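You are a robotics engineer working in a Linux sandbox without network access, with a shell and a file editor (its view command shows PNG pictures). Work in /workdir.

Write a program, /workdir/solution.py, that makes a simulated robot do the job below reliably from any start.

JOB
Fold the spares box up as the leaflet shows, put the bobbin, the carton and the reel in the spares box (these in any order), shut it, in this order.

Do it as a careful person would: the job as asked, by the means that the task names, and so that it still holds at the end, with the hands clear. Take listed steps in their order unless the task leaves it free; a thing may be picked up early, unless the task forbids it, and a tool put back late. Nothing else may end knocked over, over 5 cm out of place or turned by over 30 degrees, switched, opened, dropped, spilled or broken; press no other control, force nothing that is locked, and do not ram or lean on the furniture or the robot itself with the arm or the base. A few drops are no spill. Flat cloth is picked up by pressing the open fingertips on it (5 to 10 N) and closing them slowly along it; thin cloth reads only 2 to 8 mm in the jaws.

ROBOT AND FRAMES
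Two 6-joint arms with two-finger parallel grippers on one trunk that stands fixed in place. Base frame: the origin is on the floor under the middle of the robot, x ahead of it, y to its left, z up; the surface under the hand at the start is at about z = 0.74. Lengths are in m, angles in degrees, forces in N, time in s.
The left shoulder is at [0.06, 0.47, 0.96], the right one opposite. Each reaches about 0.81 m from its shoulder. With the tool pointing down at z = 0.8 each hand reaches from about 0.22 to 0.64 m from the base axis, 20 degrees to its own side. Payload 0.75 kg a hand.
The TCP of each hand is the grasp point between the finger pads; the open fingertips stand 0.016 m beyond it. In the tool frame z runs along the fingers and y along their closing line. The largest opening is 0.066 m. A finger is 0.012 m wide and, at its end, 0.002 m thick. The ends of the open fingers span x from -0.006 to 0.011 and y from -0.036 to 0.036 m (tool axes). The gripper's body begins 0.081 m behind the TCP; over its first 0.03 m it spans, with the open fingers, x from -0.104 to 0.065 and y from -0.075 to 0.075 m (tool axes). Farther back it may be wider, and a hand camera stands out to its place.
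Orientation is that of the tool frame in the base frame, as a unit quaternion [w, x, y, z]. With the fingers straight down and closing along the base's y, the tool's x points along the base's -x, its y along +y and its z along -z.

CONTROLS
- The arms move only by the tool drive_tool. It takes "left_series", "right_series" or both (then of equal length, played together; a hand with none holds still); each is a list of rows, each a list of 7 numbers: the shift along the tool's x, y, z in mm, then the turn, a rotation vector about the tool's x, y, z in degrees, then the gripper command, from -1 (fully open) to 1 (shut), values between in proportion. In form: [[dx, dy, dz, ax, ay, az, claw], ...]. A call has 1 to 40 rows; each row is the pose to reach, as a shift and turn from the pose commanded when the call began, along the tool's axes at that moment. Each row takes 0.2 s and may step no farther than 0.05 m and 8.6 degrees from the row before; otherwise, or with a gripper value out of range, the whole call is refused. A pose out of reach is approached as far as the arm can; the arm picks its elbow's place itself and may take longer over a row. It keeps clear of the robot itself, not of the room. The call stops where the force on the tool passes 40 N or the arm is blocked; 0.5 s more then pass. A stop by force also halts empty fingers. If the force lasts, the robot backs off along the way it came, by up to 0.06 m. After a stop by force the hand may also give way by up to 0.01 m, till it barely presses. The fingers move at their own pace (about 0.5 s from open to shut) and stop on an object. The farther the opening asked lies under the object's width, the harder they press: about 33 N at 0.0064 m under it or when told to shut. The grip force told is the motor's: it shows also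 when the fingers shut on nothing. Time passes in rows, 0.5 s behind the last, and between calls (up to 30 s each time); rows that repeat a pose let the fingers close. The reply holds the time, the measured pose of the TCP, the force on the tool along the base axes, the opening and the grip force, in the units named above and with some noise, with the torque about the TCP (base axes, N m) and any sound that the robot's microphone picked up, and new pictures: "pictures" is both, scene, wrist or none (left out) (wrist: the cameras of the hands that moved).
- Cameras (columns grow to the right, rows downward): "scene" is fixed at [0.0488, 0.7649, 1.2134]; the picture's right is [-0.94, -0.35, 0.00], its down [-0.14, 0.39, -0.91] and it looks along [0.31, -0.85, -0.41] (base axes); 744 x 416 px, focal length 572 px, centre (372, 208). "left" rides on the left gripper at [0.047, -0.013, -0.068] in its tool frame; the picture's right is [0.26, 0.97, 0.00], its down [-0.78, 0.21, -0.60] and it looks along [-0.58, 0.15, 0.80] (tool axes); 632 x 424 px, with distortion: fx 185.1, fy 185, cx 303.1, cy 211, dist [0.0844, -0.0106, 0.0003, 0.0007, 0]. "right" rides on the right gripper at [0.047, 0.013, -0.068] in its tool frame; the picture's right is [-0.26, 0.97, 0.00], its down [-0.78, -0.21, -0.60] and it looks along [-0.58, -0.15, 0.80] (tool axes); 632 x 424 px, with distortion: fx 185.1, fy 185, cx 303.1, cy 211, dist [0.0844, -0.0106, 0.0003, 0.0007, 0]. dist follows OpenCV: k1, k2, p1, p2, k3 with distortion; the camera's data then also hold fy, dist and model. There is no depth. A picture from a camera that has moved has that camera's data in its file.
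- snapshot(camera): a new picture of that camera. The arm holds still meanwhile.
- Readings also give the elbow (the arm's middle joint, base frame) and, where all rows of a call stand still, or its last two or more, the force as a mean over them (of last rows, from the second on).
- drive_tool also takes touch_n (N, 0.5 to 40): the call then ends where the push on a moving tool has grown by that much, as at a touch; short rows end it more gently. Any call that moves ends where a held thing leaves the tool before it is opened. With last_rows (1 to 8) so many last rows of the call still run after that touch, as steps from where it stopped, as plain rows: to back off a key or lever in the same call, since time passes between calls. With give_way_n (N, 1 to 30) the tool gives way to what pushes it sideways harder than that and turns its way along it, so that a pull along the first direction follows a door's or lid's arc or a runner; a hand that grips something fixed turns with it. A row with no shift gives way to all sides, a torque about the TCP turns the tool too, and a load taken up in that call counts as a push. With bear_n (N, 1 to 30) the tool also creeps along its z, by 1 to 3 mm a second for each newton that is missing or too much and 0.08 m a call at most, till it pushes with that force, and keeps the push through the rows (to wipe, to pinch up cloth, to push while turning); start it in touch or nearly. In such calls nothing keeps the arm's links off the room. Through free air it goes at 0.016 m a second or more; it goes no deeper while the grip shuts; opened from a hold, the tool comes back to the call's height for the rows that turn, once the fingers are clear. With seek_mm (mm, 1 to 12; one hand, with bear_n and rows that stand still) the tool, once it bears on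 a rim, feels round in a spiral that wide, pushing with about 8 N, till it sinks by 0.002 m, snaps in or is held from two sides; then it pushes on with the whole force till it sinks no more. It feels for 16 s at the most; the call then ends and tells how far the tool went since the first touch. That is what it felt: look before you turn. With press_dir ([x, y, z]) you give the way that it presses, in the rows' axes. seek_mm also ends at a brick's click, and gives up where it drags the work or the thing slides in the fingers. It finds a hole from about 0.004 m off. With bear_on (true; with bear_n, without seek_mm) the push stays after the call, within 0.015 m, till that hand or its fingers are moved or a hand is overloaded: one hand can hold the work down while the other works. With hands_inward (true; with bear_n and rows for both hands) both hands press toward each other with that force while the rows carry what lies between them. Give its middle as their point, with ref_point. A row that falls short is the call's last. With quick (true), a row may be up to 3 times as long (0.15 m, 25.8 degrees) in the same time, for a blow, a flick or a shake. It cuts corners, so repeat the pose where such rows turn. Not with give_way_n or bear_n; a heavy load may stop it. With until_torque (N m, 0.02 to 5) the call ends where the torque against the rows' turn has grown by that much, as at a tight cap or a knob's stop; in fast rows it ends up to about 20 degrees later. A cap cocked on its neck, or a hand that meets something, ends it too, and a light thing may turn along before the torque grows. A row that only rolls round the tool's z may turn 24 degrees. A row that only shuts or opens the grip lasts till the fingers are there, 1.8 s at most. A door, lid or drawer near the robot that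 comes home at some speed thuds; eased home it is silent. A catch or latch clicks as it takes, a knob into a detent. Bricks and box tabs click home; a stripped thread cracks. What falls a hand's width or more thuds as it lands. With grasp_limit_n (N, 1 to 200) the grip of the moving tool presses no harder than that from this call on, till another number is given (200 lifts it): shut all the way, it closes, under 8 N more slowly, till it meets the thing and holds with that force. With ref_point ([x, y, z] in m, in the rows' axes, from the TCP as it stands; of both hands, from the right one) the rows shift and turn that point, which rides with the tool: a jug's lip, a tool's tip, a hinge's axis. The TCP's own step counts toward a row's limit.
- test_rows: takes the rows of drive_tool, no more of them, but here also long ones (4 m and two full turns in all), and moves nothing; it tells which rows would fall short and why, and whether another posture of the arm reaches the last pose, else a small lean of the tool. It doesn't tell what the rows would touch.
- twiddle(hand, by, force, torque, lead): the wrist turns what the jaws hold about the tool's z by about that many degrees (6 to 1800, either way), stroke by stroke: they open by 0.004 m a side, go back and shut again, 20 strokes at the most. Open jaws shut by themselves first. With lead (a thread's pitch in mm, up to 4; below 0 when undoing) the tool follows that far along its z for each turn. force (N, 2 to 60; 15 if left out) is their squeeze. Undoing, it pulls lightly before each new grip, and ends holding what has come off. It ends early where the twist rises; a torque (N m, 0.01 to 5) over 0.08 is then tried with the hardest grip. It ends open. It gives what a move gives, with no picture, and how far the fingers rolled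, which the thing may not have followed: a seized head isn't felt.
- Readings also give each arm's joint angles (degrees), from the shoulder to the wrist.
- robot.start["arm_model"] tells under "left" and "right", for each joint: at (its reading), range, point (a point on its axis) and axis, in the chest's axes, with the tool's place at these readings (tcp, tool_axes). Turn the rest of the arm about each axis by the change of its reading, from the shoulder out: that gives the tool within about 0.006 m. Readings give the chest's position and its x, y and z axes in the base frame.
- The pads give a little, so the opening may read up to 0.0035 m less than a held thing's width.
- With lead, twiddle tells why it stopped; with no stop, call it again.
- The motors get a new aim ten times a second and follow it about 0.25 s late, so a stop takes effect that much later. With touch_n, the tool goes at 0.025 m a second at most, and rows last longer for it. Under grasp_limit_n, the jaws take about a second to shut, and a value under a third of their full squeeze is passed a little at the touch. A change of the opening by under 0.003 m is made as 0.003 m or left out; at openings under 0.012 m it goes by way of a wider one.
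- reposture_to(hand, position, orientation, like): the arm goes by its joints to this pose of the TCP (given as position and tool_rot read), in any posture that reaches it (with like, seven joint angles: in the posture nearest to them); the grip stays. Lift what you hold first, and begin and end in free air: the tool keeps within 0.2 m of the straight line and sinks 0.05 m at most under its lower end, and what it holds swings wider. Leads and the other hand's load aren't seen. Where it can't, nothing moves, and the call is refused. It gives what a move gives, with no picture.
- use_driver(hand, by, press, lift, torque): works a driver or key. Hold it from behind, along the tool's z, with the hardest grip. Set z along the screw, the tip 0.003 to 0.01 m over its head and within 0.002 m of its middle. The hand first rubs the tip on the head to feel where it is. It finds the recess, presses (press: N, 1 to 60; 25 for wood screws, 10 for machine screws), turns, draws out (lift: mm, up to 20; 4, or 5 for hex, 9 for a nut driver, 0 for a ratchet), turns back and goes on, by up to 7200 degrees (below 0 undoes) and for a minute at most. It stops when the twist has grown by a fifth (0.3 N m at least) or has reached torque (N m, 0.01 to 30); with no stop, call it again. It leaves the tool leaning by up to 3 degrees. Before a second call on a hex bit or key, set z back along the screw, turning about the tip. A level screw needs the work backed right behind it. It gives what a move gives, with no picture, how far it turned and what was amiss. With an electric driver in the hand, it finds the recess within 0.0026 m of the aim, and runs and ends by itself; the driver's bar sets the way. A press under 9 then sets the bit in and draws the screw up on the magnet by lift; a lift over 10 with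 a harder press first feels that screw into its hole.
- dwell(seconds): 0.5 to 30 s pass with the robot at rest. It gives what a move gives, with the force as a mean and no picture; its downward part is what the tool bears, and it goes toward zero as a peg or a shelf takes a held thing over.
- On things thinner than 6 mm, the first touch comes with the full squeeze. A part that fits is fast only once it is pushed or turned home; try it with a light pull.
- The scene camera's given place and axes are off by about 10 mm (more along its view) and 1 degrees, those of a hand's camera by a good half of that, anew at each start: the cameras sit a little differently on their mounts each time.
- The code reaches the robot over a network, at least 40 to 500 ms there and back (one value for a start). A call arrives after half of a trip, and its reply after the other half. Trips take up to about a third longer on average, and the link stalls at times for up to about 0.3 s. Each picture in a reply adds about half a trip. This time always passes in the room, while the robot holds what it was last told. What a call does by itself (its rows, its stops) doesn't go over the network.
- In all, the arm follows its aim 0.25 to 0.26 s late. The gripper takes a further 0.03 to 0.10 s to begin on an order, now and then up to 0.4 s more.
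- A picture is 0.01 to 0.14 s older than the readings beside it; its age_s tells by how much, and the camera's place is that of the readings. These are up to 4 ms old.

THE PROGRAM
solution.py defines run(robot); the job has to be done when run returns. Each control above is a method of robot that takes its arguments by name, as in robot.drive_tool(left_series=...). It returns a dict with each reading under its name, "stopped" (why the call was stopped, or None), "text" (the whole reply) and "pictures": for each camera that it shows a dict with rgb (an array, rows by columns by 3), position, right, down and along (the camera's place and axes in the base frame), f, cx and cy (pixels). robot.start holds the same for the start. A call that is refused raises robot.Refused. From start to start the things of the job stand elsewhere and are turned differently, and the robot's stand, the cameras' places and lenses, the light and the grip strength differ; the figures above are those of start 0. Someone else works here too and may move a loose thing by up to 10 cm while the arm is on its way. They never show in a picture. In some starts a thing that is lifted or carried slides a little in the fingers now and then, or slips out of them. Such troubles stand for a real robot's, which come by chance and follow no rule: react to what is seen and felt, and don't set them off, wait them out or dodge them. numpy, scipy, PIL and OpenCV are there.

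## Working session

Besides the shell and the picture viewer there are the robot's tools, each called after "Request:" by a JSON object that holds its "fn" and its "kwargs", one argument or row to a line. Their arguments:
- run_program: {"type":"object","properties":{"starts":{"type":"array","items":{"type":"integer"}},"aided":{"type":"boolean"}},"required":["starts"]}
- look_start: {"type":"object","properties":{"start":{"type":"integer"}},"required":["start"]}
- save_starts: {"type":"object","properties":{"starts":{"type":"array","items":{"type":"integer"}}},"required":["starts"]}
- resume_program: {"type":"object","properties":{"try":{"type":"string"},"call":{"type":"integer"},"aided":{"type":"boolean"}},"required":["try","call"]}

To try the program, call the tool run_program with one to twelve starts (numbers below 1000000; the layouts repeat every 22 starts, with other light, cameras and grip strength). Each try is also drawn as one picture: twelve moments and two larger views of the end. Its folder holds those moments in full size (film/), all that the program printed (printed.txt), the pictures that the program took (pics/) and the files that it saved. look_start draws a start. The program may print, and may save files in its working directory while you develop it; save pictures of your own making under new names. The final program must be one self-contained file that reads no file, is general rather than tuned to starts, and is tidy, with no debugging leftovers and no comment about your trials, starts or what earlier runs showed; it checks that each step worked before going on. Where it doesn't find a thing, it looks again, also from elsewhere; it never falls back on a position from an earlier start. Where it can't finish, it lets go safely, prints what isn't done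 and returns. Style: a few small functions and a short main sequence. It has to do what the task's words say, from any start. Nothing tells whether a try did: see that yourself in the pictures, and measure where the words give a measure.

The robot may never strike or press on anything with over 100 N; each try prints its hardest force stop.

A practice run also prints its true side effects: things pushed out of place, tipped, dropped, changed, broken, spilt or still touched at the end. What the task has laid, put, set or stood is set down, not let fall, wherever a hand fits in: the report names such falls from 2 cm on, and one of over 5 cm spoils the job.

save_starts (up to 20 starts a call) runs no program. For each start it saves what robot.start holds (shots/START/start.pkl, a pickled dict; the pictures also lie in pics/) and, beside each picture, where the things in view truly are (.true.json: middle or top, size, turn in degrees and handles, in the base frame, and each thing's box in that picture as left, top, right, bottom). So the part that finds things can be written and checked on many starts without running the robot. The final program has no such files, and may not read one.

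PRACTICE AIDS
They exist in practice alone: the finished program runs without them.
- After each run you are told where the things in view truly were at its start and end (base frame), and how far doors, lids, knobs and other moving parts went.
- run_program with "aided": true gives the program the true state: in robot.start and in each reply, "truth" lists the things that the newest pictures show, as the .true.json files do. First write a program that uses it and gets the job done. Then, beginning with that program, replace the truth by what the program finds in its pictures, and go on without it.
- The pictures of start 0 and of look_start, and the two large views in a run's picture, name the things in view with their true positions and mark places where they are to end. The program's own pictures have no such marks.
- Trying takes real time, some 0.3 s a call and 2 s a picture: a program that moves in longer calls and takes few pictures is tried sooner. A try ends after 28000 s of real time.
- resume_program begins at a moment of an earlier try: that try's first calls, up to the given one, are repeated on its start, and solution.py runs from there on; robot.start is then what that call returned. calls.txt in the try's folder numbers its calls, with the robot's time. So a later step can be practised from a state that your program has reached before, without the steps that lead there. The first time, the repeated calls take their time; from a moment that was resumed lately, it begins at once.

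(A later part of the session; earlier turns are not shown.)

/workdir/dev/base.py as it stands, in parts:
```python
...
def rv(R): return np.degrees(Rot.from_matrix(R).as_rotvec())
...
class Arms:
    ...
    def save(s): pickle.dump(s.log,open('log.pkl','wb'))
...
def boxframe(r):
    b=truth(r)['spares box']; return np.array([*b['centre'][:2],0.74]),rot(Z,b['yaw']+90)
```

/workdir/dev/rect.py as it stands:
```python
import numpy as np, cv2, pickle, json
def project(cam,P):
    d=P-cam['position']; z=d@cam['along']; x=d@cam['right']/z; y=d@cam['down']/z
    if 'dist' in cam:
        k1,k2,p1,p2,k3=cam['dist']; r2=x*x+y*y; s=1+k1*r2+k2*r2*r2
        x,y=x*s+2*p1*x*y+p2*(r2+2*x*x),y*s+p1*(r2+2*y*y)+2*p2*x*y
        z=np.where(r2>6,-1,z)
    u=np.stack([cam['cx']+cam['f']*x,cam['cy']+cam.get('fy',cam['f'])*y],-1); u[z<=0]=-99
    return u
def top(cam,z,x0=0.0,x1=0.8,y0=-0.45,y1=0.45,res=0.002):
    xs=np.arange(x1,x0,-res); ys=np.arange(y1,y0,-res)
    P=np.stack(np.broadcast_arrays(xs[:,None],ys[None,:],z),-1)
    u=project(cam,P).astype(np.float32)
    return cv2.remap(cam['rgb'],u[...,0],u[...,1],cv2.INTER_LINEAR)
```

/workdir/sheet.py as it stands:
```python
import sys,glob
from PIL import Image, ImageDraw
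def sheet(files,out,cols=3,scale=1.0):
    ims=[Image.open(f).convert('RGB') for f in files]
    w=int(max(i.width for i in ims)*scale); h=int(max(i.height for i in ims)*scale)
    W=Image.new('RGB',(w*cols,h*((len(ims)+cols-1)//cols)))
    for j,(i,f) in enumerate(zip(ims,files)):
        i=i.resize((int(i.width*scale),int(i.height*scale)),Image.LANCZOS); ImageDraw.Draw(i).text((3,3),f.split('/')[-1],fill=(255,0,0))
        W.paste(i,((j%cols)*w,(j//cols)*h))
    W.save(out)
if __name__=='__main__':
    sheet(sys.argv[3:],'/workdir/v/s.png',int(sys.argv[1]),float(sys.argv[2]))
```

Request:
{"fn": "run_program", "kwargs": {
  "starts": [20],
  "aided": true
}}

```text
start 20: the program ran to its end; ended at 72 s after 40 calls; force stops 0; side effects: none; picture: runs/005_start20/film.png
truly, at the start (base frame, m): spares box middle [0.359, 0.026, 0.741], turned -101.0 degrees; bobbin middle [0.453, 0.191, 0.749], turned -82.0 degrees; spares box inside top [0.361, 0.025, 0.743], turned -101.0 degrees; carton middle [0.53, 0.168, 0.748], turned 8.0 degrees; reel middle [0.463, -0.172, 0.749], turned -161.0 degrees; spares box left side middle [0.378, 0.123, 0.741], turned to -0.0 degrees (shut 90.0, open 0.0); spares box left front ear middle [0.288, 0.14, 0.741], turned to -0.0 degrees (shut 90.0, open 0.0); spares box left back ear middle [0.465, 0.106, 0.741], turned to 0.0 degrees (shut 90.0, open 0.0); spares box right side middle [0.341, -0.072, 0.741], turned to -0.0 degrees (shut 90.0, open 0.0); spares box front wall middle [0.272, 0.042, 0.741], turned to -0.0 degrees (shut 90.0, open 0.0); spares box right back ear middle [0.428, -0.088, 0.741], turned to 0.0 degrees (shut 90.0, open 0.0); spares box back wall middle [0.447, 0.009, 0.741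], turned to -0.0 degrees (shut 90.0, open 0.0); spares box right front ear middle [0.251, -0.055, 0.741], turned to -0.0 degrees (shut 90.0, open 0.0); spares box wall top middle [0.246, 0.047, 0.741], turned to -0.0 degrees (shut 90.0, open 0.0); spares box left lid wing middle [0.549, 0.08, 0.741], turned to 0.0 degrees (shut 90.0, open 0.0); spares box inner wall middle [0.221, 0.052, 0.741], turned to 0.0 degrees (shut 90.0, open 0.0)
truly, at the end (base frame, m): spares box middle [0.359, 0.026, 0.741], turned -101.0 degrees; bobbin middle [0.453, 0.191, 0.749], turned -82.0 degrees; spares box inside top [0.361, 0.025, 0.743], turned -101.0 degrees; carton middle [0.53, 0.168, 0.748], turned 8.0 degrees; reel middle [0.463, -0.172, 0.749], turned -161.0 degrees; spares box left side middle [0.378, 0.123, 0.741], turned to -0.0 degrees (shut 90.0, open 0.0); spares box left front ear middle [0.288, 0.14, 0.741], turned to -0.0 degrees (shut 90.0, open 0.0); spares box left back ear middle [0.465, 0.106, 0.741], turned to 0.0 degrees (shut 90.0, open 0.0); spares box front wall middle [0.272, 0.042, 0.741], turned to -0.0 degrees (shut 90.0, open 0.0); spares box wall top middle [0.246, 0.047, 0.741], turned to -0.0 degrees (shut 90.0, open 0.0); spares box inner wall middle [0.221, 0.052, 0.741], turned to 0.0 degrees (shut 90.0, open 0.0); spares box back wall middle [0.447, 0.009, 0.741], turned to -0.0 degrees (shut 90.0, open 0.0); spares box left lid wing middle [0.549, 0.08, 0.741], turned to 0.0 degrees (shut 90.0, open 0.0); spares box lid middle [0.53, -0.007, 0.741], turned to -0.0 degrees (shut 90.0, open 0.0); spares box right side middle [0.341, -0.072, 0.741], turned to -0.0 degrees (shut 90.0, open 0.0); spares box right front ear middle [0.251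, -0.055, 0.741], turned to -0.0 degrees (shut 90.0, open 0.0)
truly, parts that move: spares box left side turns from 90 (shut) to 0 (open) degrees: -0 at the start, -0 to -0 on the way, -0 at the end; spares box left front ear turns from 90 (shut) to 0 (open) degrees: -0 at the start, -0 to -0 on the way, -0 at the end; spares box left back ear turns from 90 (shut) to 0 (open) degrees: 0 at the start, 0 to 0 on the way, 0 at the end; spares box right side turns from 90 (shut) to 0 (open) degrees: -0 at the start, -0 to -0 on the way, -0 at the end; spares box front wall turns from 90 (shut) to 0 (open) degrees: -0 at the start, -0 to -0 on the way, -0 at the end; spares box right back ear turns from 90 (shut) to 0 (open) degrees: 0 at the start, 0 to 0 on the way, 0 at the end; spares box back wall turns from 90 (shut) to 0 (open) degrees: -0 at the start, -0 to -0 on the way, -0 at the end; spares box right front ear turns from 90 (shut) to 0 (open) degrees: -0 at the start, -0 to -0 on the way, -0 at the end
8485   0.4024 -10.    ] aerr=[ 0.7  0.6 -0.6] F=[4.1, -3.6, -1.9] w=0.0659 
[ 42.  21. 102.  44.  39. 101.] True
left t=45.9 l p=[368.4  75.1 880.4] err=[-0.1404  0.0186 -9.6   ] aerr=[ 0.8  0.7 -0.6] F=[5.9, -5.0, -1.8] w=0.0659 
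[ 37.  33.  82.  39.  48. 105.] True
left t=47.4 l p=[445.7  60.6 894.6] err=[-1.3706  0.7834  4.6   ] aerr=[-0.2 -0.2 -0.3] F=[-7.7, 4.6, 0.2] w=0.0659 
[ 47.  18. 116.  54.  30.  93.] True
left t=49.1 l p=[313.3  88.1 849.7] err=[  3.6572   1.5701 -10.3   ] aerr=[ 0.8  0.6 -0.2] F=[5.3, -4.7, -2.2] w=0.0659 
[ 47.  26. 117.  71.  25.  73.] True
left t=50.5 l p=[314.6  84.1 806.2] err=[ 4.9572 -2.4299  6.2   ] aerr=[-0.7 -0.7 -0.2] F=[0.8, -0.6, 2.7] w=0.0659 
[ 38.  29. 108.  47.  33.  89.] True
left t=51.8 l p=[378.  125.6 804. ] err=[-0.0809  1.4373  4.    ] aerr=[-0.6 -0.5 -0.2] F=[-4.8, 2.9, 0.6] w=0.0659 
[ 41.  31. 104.  45.  32.  95.] True
left t=53.0 l p=[372.5  95.4 802.8] err=[0.1434 0.6861 2.8   ] aerr=[-0.5 -0.  -0.1] F=[-3.9, 4.2, 2.1] w=0.0659 
[ 45.  33. 100.  42.  32. 101.] True
left t=54.1 l p=[366.2  68.7 804.5] err=[-0.4324  3.4349  4.5   ] aerr=[-0.4 -0.1 -0.1] F=[-3.6, 4.3, 2.2] w=0.0659 
[ 41.  31. 104.  45.  32.  95.] True
left t=55.2 l p=[371.3  95.3 791.8] err=[-1.0566  0.5861 -8.2   ] aerr=[ 0.4  0.5 -0.2] F=[5.1, -5.1, -3.2] w=0.0659 
[ 41.  27. 104.  41.  35. 100.] True
left t=56.4 l p=[370.9  97.6 818.4] err=[ -1.4566   2.8861 -11.6   ] aerr=[ 0.5  0.8 -0.2] F=[2.8, -2.3, -4.5] w=0.0659 
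[ 41.  31. 104.  45.  32.  95.] True
left t=57.6 l p=[374.2  94.3 808.2] err=[ 1.8434 -0.4139  8.2   ] aerr=[-0.8 -0.7 -0.1] F=[1.5, -0.9, 0.9] w=0.0659 
[ 47.  35.  91.   9.  47. 131.] True
left t=59.2 l p=[372.2  96.2 803.9] err=[-0.1566  1.4861  3.9   ] aerr=[-0.5 -0.1 -0.1] F=[-4.8, 5.7, 0.6] w=0.0659 
[ 41.  31. 104.  45.  32.  35.] True
left t=61.7 l p=[371.3  94.2 792.8] err=[-1.0566 -0.5139 -7.2   ] aerr=[ 0.6  0.4 -0. ] F=[2.7, -4.9, -3.6] w=0.0659 
[ 41.  31. 104.  45.  32. -25.] True
left t=64.2 l p=[370.8  96.  792.5] err=[-1.5566  1.2861 -7.5   ] aerr=[0.6 0.9 0.2] F=[2.3, -1.5, -2.7] w=0.0659 
[ 43.  30.  95.  -0.  55. -47.] True
left t=67.0 l p=[383.2 167.1 807.5] err=[ -2.5133   3.6722 -12.5   ] aerr=[0.8 1.5 0.3] F=[0.5, 0.8, -2.7] w=0.0659 
[ 41.  27. 102.  24.  39. -66.] True
left t=68.5 l p=[376.3 125.1 810. ] err=[ -1.7809   0.9373 -10.    ] aerr=[ 1.   1.  -0.3] F=[5.9, -5.5, -1.8] w=0.0659 
 t=72.1 l p=[356.4 227.5 930.9] err=[-2.6  1.5 -9.1] aerr=[ 0.5  1.1 -0.3] F=[0.0, 0.4, -4.5] w=0.0659
```

```bash
cd /workdir; python3 sheet.py 4 0.75 $(ls runs/005_start20/pics/*right.png | tail -n +2 | head -16)
```

```text
(no output)
```

View /workdir/v/s.png

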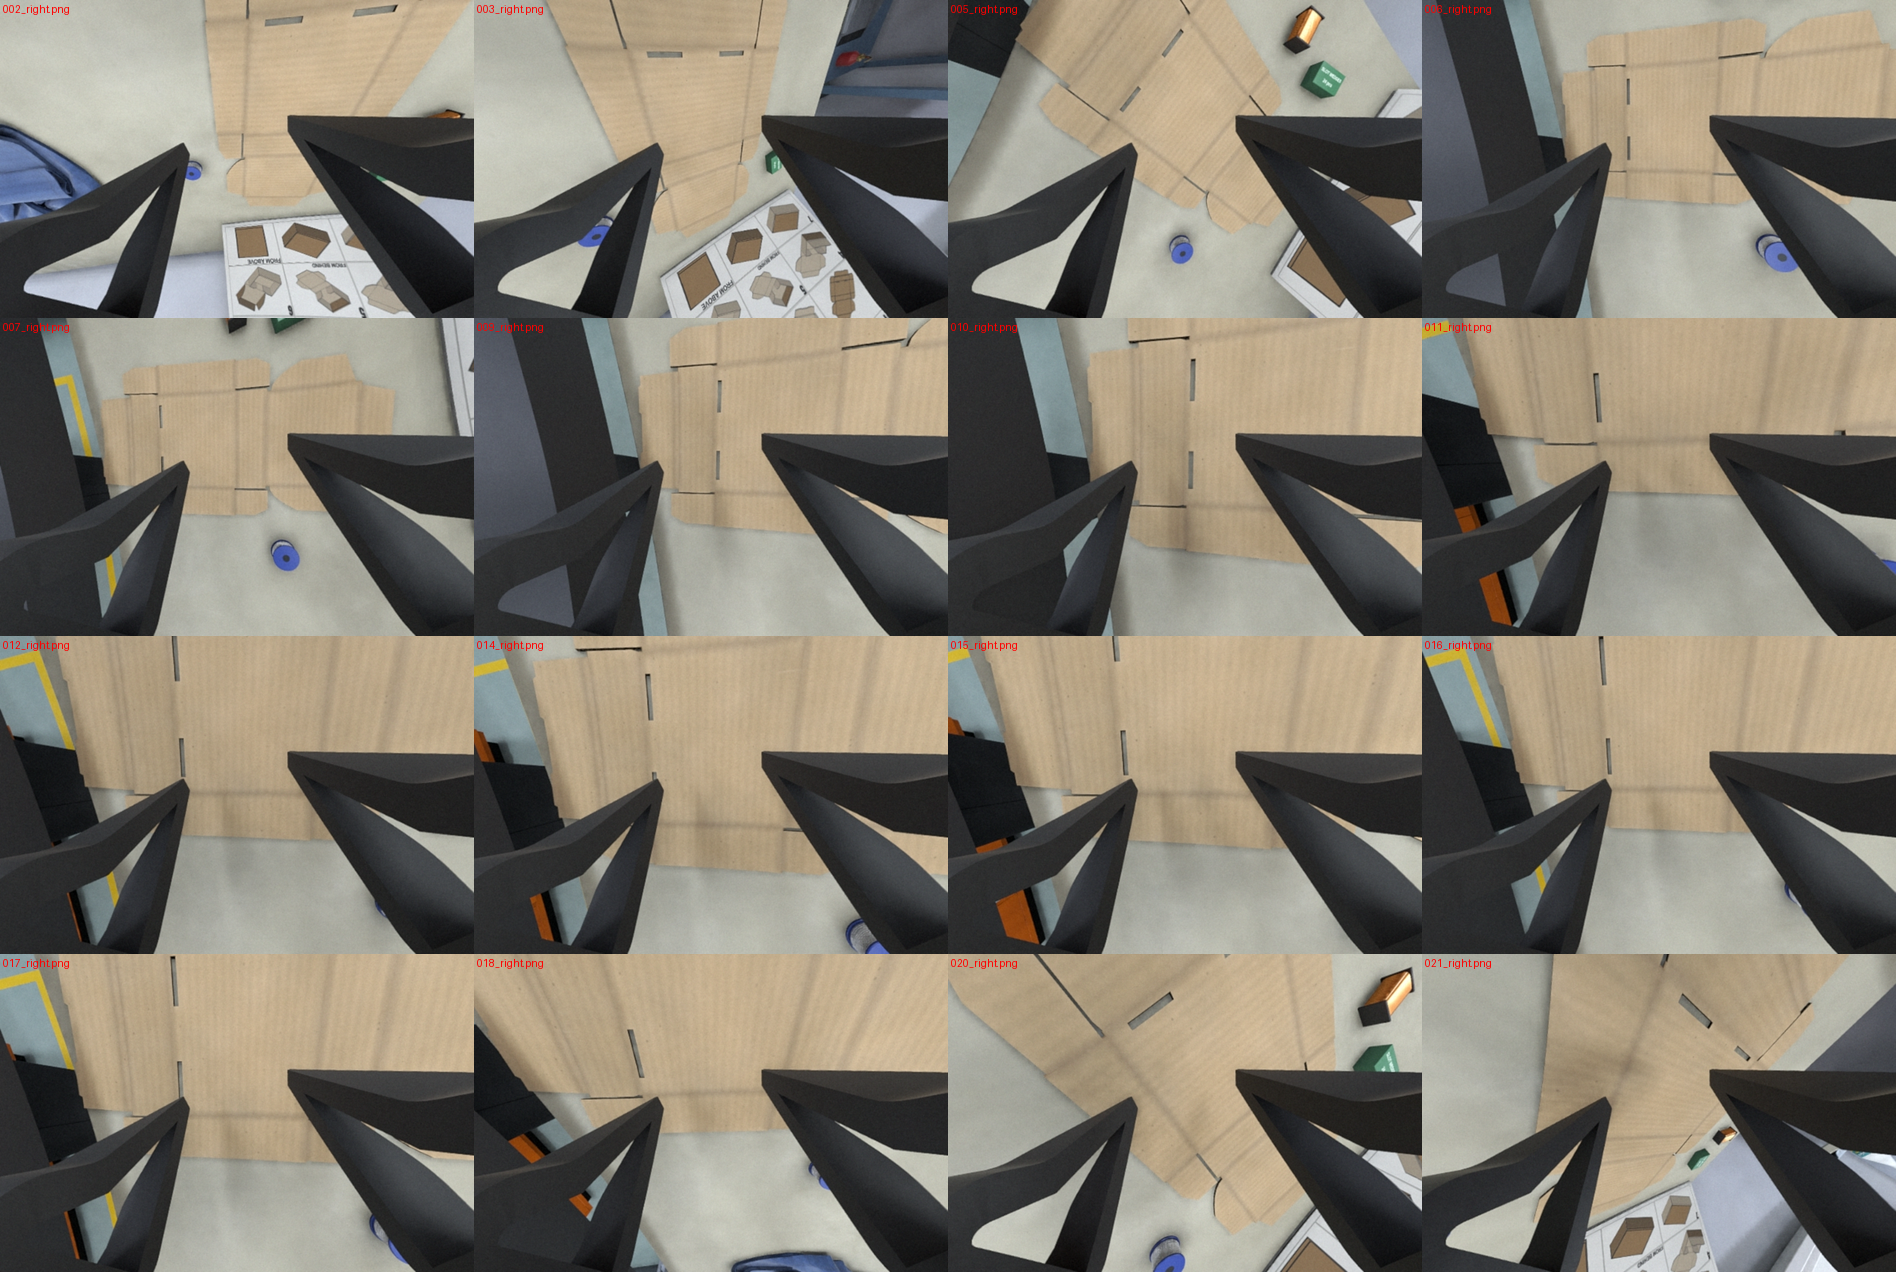

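```bash
cd /workdir; python3 - <<'E'
import sys; sys.path.insert(0,'dev')
from rect import *
from base import *
from PIL import Image
log=pickle.load(open('runs/005_start20/log.pkl','rb'))
o,B=boxframe(log[1][1])
ims=[]
L=[(t,r) for t,r,c in log if t]
print(len(L))
for k in (3,4,5,21):
    t,r=L[k]; cam=r['pictures'][t]
    us=np.arange(0.30,-0.19,-0.0005); vs=np.arange(0.15,-0.15,-0.0005)
    P=o+np.stack(np.broadcast_arrays(us[:,None],vs[None,:],0.0025),-1)@B.T
    u=project(cam,P).astype(np.float32)
    im=cv2.remap(cam['rgb'],u[...,0],u[...,1],cv2.INTER_CUBIC)
    ims.append(im)
Image.fromarray(np.hstack(ims[:3])).save('v/s.png')
E
```

```text
36
```

View /workdir/v/s.png

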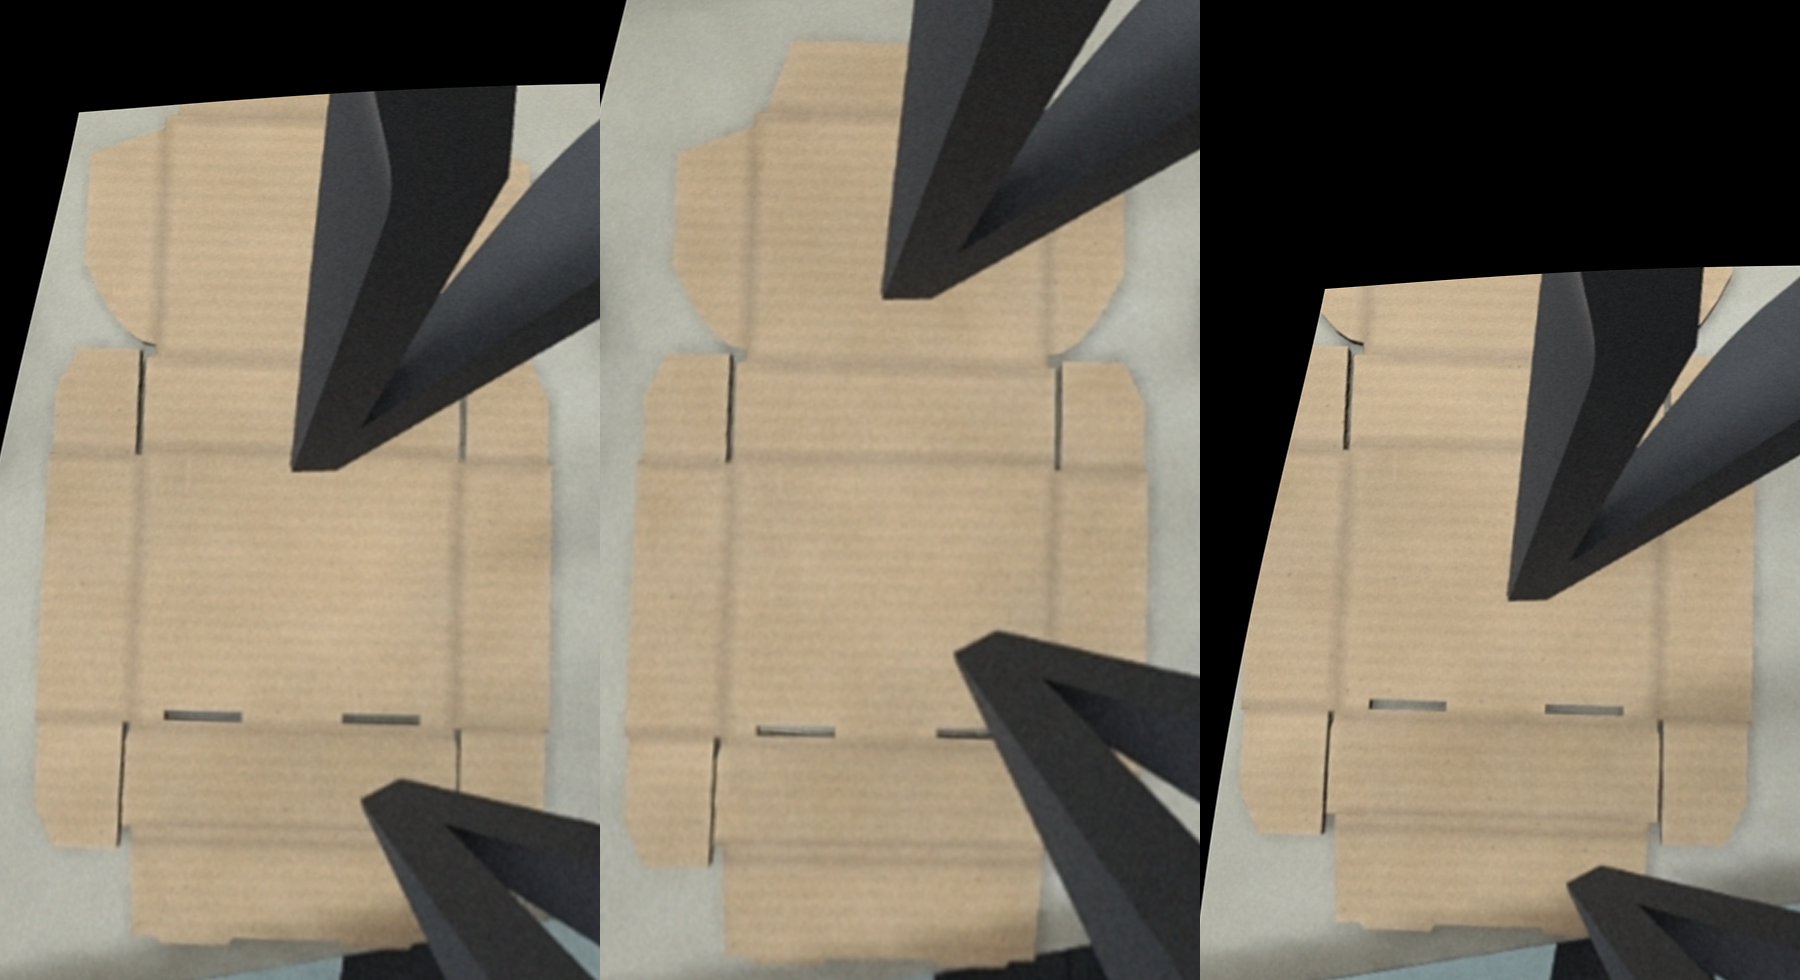

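```bash
cd /workdir; cat > dev/fit0.py <<'E'
import sys; sys.path.insert(0,'dev')
from rect import *
from base import *
from PIL import Image
from scipy.optimize import least_squares
from scipy.ndimage import map_coordinates, gaussian_filter
log=pickle.load(open('runs/005_start20/log.pkl','rb'))
o,B=boxframe(log[1][1])
L=[(t,r) for t,r,c in log if t]
def local(cam):
    c=dict(cam); c['position']=B.T@(cam['position']-o)
    for k in ('right','down','along'): c[k]=B.T@cam[k]
    return c
def moved(cam,x):
    c=dict(cam); R=Rot.from_rotvec(x[3:]).as_matrix(); c['position']=cam['position']+x[:3]
    for k in ('right','down','along'): c[k]=R@cam[k]
    return c
ZT=0.0028
def rectify(cam,res=0.0005,u0=-0.19,u1=0.30,v1=0.15,v0=-0.15):
    us=np.arange(u1,u0,-res); vs=np.arange(v1,v0,-res)
    P=np.stack(np.broadcast_arrays(us[:,None],vs[None,:],ZT),-1)
    u=project(cam,P).astype(np.float32)
    return cv2.remap(cam['rgb'],u[...,0],u[...,1],cv2.INTER_CUBIC)
if __name__=='__main__':
    cam=local(L[4][1]['pictures']['right'])
    px=np.array([(131,457),(457,465),(124,742),(157,121),(150,366),(450,373),(125,847),(400,853)],float)
    uv=np.array([(66.6,76.3),(66.6,-76.3),(-66.4,76.3),(235,72),(112,72),(112,-72),(-112,73),(-112,-57)])/1000
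    obs=project(cam,np.c_[0.30-px[:,1]*.0005,0.15-px[:,0]*.0005,np.full(len(px),.0025)])[:7]
    s=least_squares(lambda x:(project(moved(cam,x),np.c_[uv,np.full(len(uv),ZT)])[:7]-obs).ravel(),np.zeros(6)); print(s.x,s.fun)
    cam=moved(cam,s.x)
    # crease refinement
    lines=[((66.6,-70),(66.6,70)),((-66.4,-70),(-66.4,70)),((112,-65),(112,65)),((235,20),(235,60)),((-55,76.3),(55,76.3)),((-55,-76.3),(55,-76.3)),((125,72),(220,72)),((125,-72),(180,-72))]
    g=gaussian_filter(cam['rgb'].astype(float).mean(2),1.0)
    for it in range(4):
        P=[];N=[];O=[]
        for a,b in lines:
            a=np.array(a)/1000;b=np.array(b)/1000;t=(b-a)/np.linalg.norm(b-a);n=np.array([-t[1],t[0],0])
            for f in np.linspace(0,1,25):
                p=np.r_[a+(b-a)*f,ZT]; d=np.arange(-0.006,0.0061,0.0002)
                pr=np.mean([map_coordinates(g,project(cam,p+d[:,None]*n+np.r_[t,0]*e).T[::-1],order=1) for e in (-.002,0,.002)],0)
                if pr.min()<120: continue
                k=pr.argmin()
                if 3<k<len(d)-4: P.append(p);N.append(np.r_[t,0]);O.append(project(cam,p+d[k]*n))
        P,N,O=map(np.array,(P,N,O)); T=project(cam,P+N*.001)-project(cam,P); T/=np.linalg.norm(T,axis=1)[:,None]; Nn=T[:,::-1]*[1,-1]
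        s=least_squares(lambda x:((project(moved(cam,x),P)-O)*Nn).sum(1),np.zeros(6),loss='soft_l1',f_scale=0.3); print(s.x,np.std(s.fun),len(P)); cam=moved(cam,s.x)
    pickle.dump(cam,open('dev/cam4.pkl','wb'))
    im=rectify(cam,0.00025,-0.18,0.28,0.135,-0.0)
    im=np.ascontiguousarray(np.rot90(im,-1))
    for u in range(-180,281,10):
        x=int((u+180)*4); cv2.line(im,(x,0),(x,540),(255,0,0) if u%50==0 else (90,140,255),1); 
        if u%50==0: cv2.putText(im,str(u),(x+2,12),0,0.45,(0,0,0))
    for v in range(0,135,10):
        y=int((135-v)*4); cv2.line(im,(0,y),(1840,y),(255,0,0) if v%50==0 else (90,140,255),1); cv2.putText(im,str(v),(2,y-2),0,0.45,(0,0,0))
    Image.fromarray(im).save('v/s.png')
E
python3 dev/fit0.py
```

```text
[-0.0121 -0.0047 -0.0111  0.02   -0.0449  0.0186] [-1.0467  2.125  -0.4278 -1.1068 -1.0648 -0.3066  1.0415  0.9676  0.1031 -0.6562  1.0035 -1.4163  0.1612  0.2141]
[-0.0001  0.009   0.0021 -0.039   0.0058  0.001 ] 0.49813988066670184 170
[ 0.0005 -0.0011 -0.      0.004   0.0018  0.0008] 0.7200153271794065 175
[ 0.0001  0.0002  0.0001 -0.001   0.0003  0.    ] 0.7333422001902565 175
[ 0.0001 -0.      0.0001 -0.0001  0.0003  0.0003] 0.7713022754492496 176
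```

View /workdir/v/s.png

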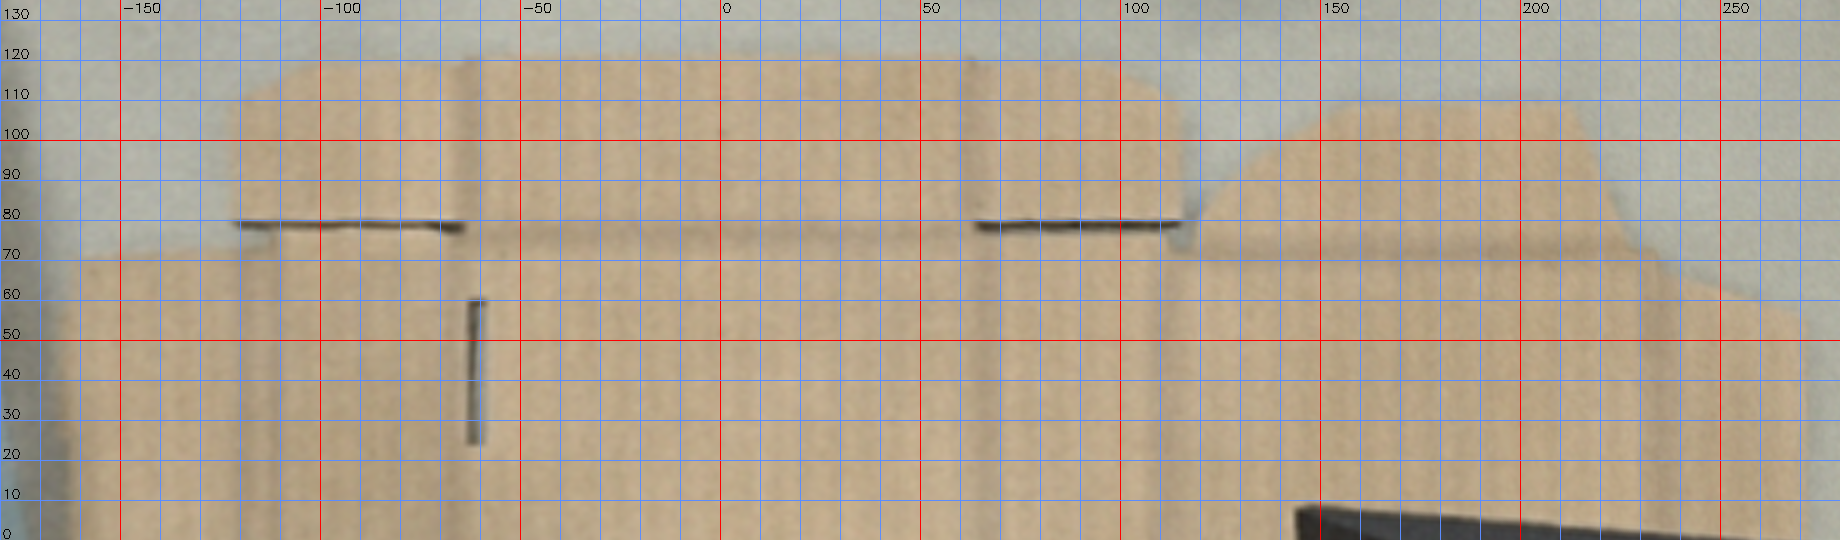

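```bash
cd /workdir; cat > dev/fit1.py <<'E'
from fit0 import *
HALF=np.array([(-162.5,0),(-162.5,25),(-165.5,26),(-165.5,59),(-162.5,60),(-162.5,70),(-118,73.5),(-112,73.5),(-112,77.5),(-66,77.5),(-64,80),(-122,80),(-122.5,110),(-104,119),(-63,119.5),(-63,121.5),(63,121.5),(63,119.5),(97,119),(115,111),(115,80),(64,80),(66,77.5),(112,77.5),(112,72),(117.5,72),(118,79),(125,88),(138,98),(158,109.5),(213,109.5),(227,73),(234,72),(235,70),(271,56),(271,0)])
SLOT=np.array([(-63,24),(-58.5,24),(-58.5,60.3),(-63,60.3),(-63,24)])
CRE=[((66.6,0),(66.6,70)),((-66.4,0),(-66.4,20)),((112,0),(112,65)),((235,0),(235,60)),((-55,76.3),(55,76.3)),((125,72),(220,72)),((63.3,84),(63.3,116)),((-63.1,84),(-63.1,116)),((-115,0),(-115,68))]
segs=[(HALF[i],HALF[i+1],0) for i in range(len(HALF)-1)]+[(SLOT[i],SLOT[i+1],0) for i in range(4)]+[(np.array(a),np.array(b),1) for a,b in CRE[:-1]]
P=[];N=[];ID=[];KIND=[];FR=[]
for i,(a,b,k) in enumerate(segs):
    l=np.linalg.norm(b-a)
    if l<4: continue
    t=(b-a)/l; n=np.array([-t[1],t[0]]); m=max(1,int((l-2)/4))
    for f in (np.arange(m)+.5)/m:
        f=(1+f*(l-2))/l
        for sg in (1,-1):
            P.append([*((a+(b-a)*f)*[1,sg]/1000),ZT]);N.append([n[0],n[1]*sg,0]);ID.append(i);KIND.append(k);FR.append(f)
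P,N,ID,KIND,FR=map(np.array,(P,N,ID,KIND,FR))
def feats(cam):
    im=cam['rgb'].astype(np.float32); g=im.mean(2)
    return gaussian_filter(im[...,0]-im[...,2],0.7),gaussian_filter(g,1.0),cv2.erode(cv2.dilate(g,np.ones((9,9))),np.ones((13,13)))
def measure(cam,F,rng,P=P):
    u=project(cam,P); T=np.cross(N,Z); t=project(cam,P+T*.001)-u; t/=np.linalg.norm(t,axis=1)[:,None]+1e-9
    n=t[:,::-1]*[1,-1]; dn=((project(cam,P+N*.001)-u)*n).sum(1); n*=np.sign(dn)[:,None]; sc=np.abs(dn)
    d=np.arange(-rng,rng+.01,.5); g=u[:,None]+d[None,:,None]*n[:,None]
    def samp(I): return np.mean([map_coordinates(I,(g+e*t[:,None]).transpose(2,0,1)[::-1],order=1,mode='nearest') for e in (-1.5,0,1.5)],0)
    c=samp(F[0]); e=-np.gradient(c,axis=1)*2
    l=samp(F[1]); w=np.clip(sc*3/.5,3,14).round().astype(int); idx=np.arange(len(d))
    rid=(np.take_along_axis(l,np.clip(idx-w[:,None],0,len(d)-1),1)+np.take_along_axis(l,np.clip(idx+w[:,None],0,len(d)-1),1))/2-l
    rid=gaussian_filter(rid,(0,1.5))
    s=np.where(KIND[:,None]==1,rid,e); k=np.clip((s*np.exp(-(d/rng)**2*.7)).argmax(1),1,len(d)-2); i=np.arange(len(P))
    a,b,cc=s[i,k-1],s[i,k],s[i,k+1]; off=d[k]+np.clip(.25*(a-cc)/(a-2*b+cc-1e-9),-.5,.5)
    ob=u+off[:,None]*n
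    ok=(u>4).all(1)&(u<[627,419]).all(1)&(b>np.where(KIND==1,3,5))&(map_coordinates(F[2],ob.T[::-1],order=1,mode='nearest')>85)&(k>1)&(k<len(d)-2)
    return ob,n,ok
def fit(cam,rngs=(25,18,12,8,5,4,4)):
    F=feats(cam)
    for rng in rngs:
        ob,n,ok=measure(cam,F,rng)
        s=least_squares(lambda x:((project(moved(cam,x),P[ok])-ob[ok])*n[ok]).sum(1),np.zeros(6),loss='cauchy',f_scale=max(.5,rng/6)); cam=moved(cam,s.x)
    return cam,ob,n,ok,s.fun
def draw(cam,ob=None,ok=None):
    im=cam['rgb'].copy()
    for p in project(cam,P): cv2.circle(im,tuple(np.round(p*8).astype(int)),6,(255,0,0),-1,cv2.LINE_AA,3)
    return im
def camR(c): return np.c_[c['right'],c['down'],c['along']]
if __name__=='__main__':
    out=[];ims=[];prev={}
    for t,r in L:
        c0=local(r['pictures'][t]); best=None
        for init in [np.zeros(6)]+([prev[t]] if t in prev else [])+[np.r_[np.random.randn(3)*.006,np.random.randn(3)*.03] for _ in range(5)]:
            res=fit(moved(c0,init)); sc=(np.abs(res[4])<1).sum()
            if best is None or sc>best[0]: best=(sc,res)
        cam,ob,n,ok,f=best[1]
        x=np.r_[cam['position']-c0['position'],np.radians(rv(camR(cam)@camR(c0).T))]; prev[t]=x
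        tcp=B.T@(np.array(r[t+'_position'])-o); tcp2=cam['position']+camR(cam)@camR(c0).T@(tcp-c0['position'])
        print(t,ok.sum(),best[0],np.median(np.abs(f)).round(2),'dcam',(x[:3]*1000).round(1),'rot',np.degrees(x[3:]).round(2),'dtcp',((tcp2-tcp)*1000).round(1))
        out.append((t,r,c0,cam,ob,n,ok)); ims.append(cv2.resize(draw(cam),None,fx=.5,fy=.5,interpolation=cv2.INTER_AREA))
    pickle.dump(out,open('dev/fits.pkl','wb'))
    Image.fromarray(np.vstack([np.hstack(ims[k*6:k*6+6]) for k in range(6)])).save('v/s.png')
E
time python3 dev/fit1.py
```

```text
right 361 332 0.2 dcam [-0.7 -1.5 -8.4] rot [-0.86 -1.89  1.42] dtcp [ 1.6 -1.2 -6.7]
right 421 398 0.22 dcam [ -2.9  -0.9 -11.5] rot [-1.13 -2.18  1.66] dtcp [ -1.2  -0.9 -10.5]
right 424 389 0.25 dcam [ -8.3  -1.4 -11.2] rot [-0.54 -1.97  1.61] dtcp [ -5.6  -1.4 -10.3]
right 442 418 0.32 dcam [-12.9   1.4  -9.3] rot [-0.28 -2.24  1.42] dtcp [-9.5  0.7 -9.7]
right 483 447 0.25 dcam [-12.6   2.1  -9.4] rot [-0.62 -2.16  1.16] dtcp [-9.4  1.  -9.8]
right 332 317 0.31 dcam [-13.8   0.5  -9. ] rot [-0.01 -2.47  1.66] dtcp [-10.1   0.1  -9.5]
right 245 226 0.32 dcam [-14.4  -0.6  -9.5] rot [ 0.03 -2.5   1.71] dtcp [-10.7  -0.9 -10. ]
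right 158 142 0.33 dcam [-13.3  -0.6  -8.6] rot [ 0.01 -2.07  1.77] dtcp [-10.   -0.9  -8.9]
right 173 166 0.28 dcam [-13.    0.1  -8.3] rot [ 0.01 -2.21  1.71] dtcp [-9.5 -0.2 -8.6]
right 217 181 0.43 dcam [-12.9  -0.7  -8.7] rot [ 0.3  -2.23  1.75] dtcp [-9.4 -0.6 -9.1]
right 156 146 0.34 dcam [-13.6  -1.1  -8.8] rot [ 0.37 -2.22  1.58] dtcp [-10.   -0.9  -9.2]
right 181 177 0.26 dcam [-13.2  -0.6  -8.3] rot [ 0.28 -2.26  1.57] dtcp [-9.6 -0.5 -8.8]
right 180 172 0.22 dcam [-13.2   0.2  -8.6] rot [-0.02 -2.21  1.64] dtcp [-9.7 -0.1 -8.9]
right 153 142 0.29 dcam [-12.8   0.7  -7.1] rot [ 0.03 -2.51  2.02] dtcp [-8.2  0.7 -7.2]
right 325 283 0.32 dcam [ -6.8  -2.5 -11.3] rot [-0.89 -1.71  1.86] dtcp [ -4.8  -2.6 -10.5]
right 272 254 0.18 dcam [-0.4  0.4 -9.8] rot [-1.43 -2.21  1.84] dtcp [ 0.   0.3 -9.7]
right 364 347 0.23 dcam [ 1.4  7.4 -5.7] rot [-1.12 -2.55  1.89] dtcp [ 3.   6.1 -6.4]
right 362 333 0.31 dcam [ 0.8  7.  -5.3] rot [-1.17 -2.75  1.64] dtcp [ 1.3  6.  -6.8]
left 296 266 0.27 dcam [3.3 8.1 3.5] rot [0.57 0.75 1.26] dtcp [1.9 9.7 3.2]
left 438 407 0.23 dcam [3.7 9.2 0.1] rot [0.4  1.12 1.19] dtcp [ 2.6 10.7 -0.9]
left 439 404 0.28 dcam [-2.  10.7 -0.9] rot [0.1  1.45 0.88] dtcp [-4.1 11.2 -1.4]
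left 411 392 0.22 dcam [-6.8  7.3 -0.5] rot [-0.28  1.51  0.62] dtcp [-8.9  6.8 -0.1]
left 491 450 0.24 dcam [-7.   7.8 -1.1] rot [-0.63  1.51  0.5 ] dtcp [-9.2  6.7 -0.6]
left 309 297 0.29 dcam [-7.9  8.4 -0.9] rot [-0.29  1.16  0.85] dtcp [-9.5  7.7 -0.6]
left 260 240 0.27 dcam [-6.9  8.3 -0.9] rot [-0.17  1.15  0.77] dtcp [-8.6  7.8 -0.6]
left 234 193 0.35 dcam [-6.6  8.   0.3] rot [-0.28  1.37  0.99] dtcp [-8.7  7.3  0.6]
left 231 202 0.42 dcam [-6.9  8.7 -0. ] rot [-0.45  1.24  0.89] dtcp [-8.8  7.8  0.3]
left 256 235 0.27 dcam [-7.3  8.1 -0.2] rot [-0.25  1.2   0.79] dtcp [-9.   7.5  0.1]
left 220 177 0.45 dcam [-7.7  8.9  0.2] rot [-0.56  0.93  0.96] dtcp [-9.2  7.8  0.4]
left 259 234 0.37 dcam [-7.4  8.2  0.5] rot [-0.29  1.22  0.92] dtcp [-9.2  7.5  0.9]
left 240 215 0.38 dcam [-6.3  8.3  0.2] rot [-0.25  1.34  0.84] dtcp [-8.3  7.7  0.5]
left 178 156 0.31 dcam [-7.3  9.8  1.7] rot [-0.8   1.24  1.34] dtcp [-9.7  8.2  1.7]
left 337 296 0.36 dcam [ 0.7 11.7 -0.8] rot [0.07 1.38 1.15] dtcp [-1.2 12.4 -1.6]
left 380 357 0.2 dcam [6.1 7.  2.4] rot [0.42 0.82 1.51] dtcp [6.2 8.8 1.4]
left 372 353 0.2 dcam [ 6.2 -2.5  3.5] rot [0.25 0.06 1.32] dtcp [ 7.1 -1.7  3.2]
left 319 313 0.2 dcam [ 5.9 -0.8  5. ] rot [-0.04  0.37  1.45] dtcp [ 7.2 -0.2  4.9]
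real	0m34.978s
user	0m34.038s
sys	0m0.726s
```

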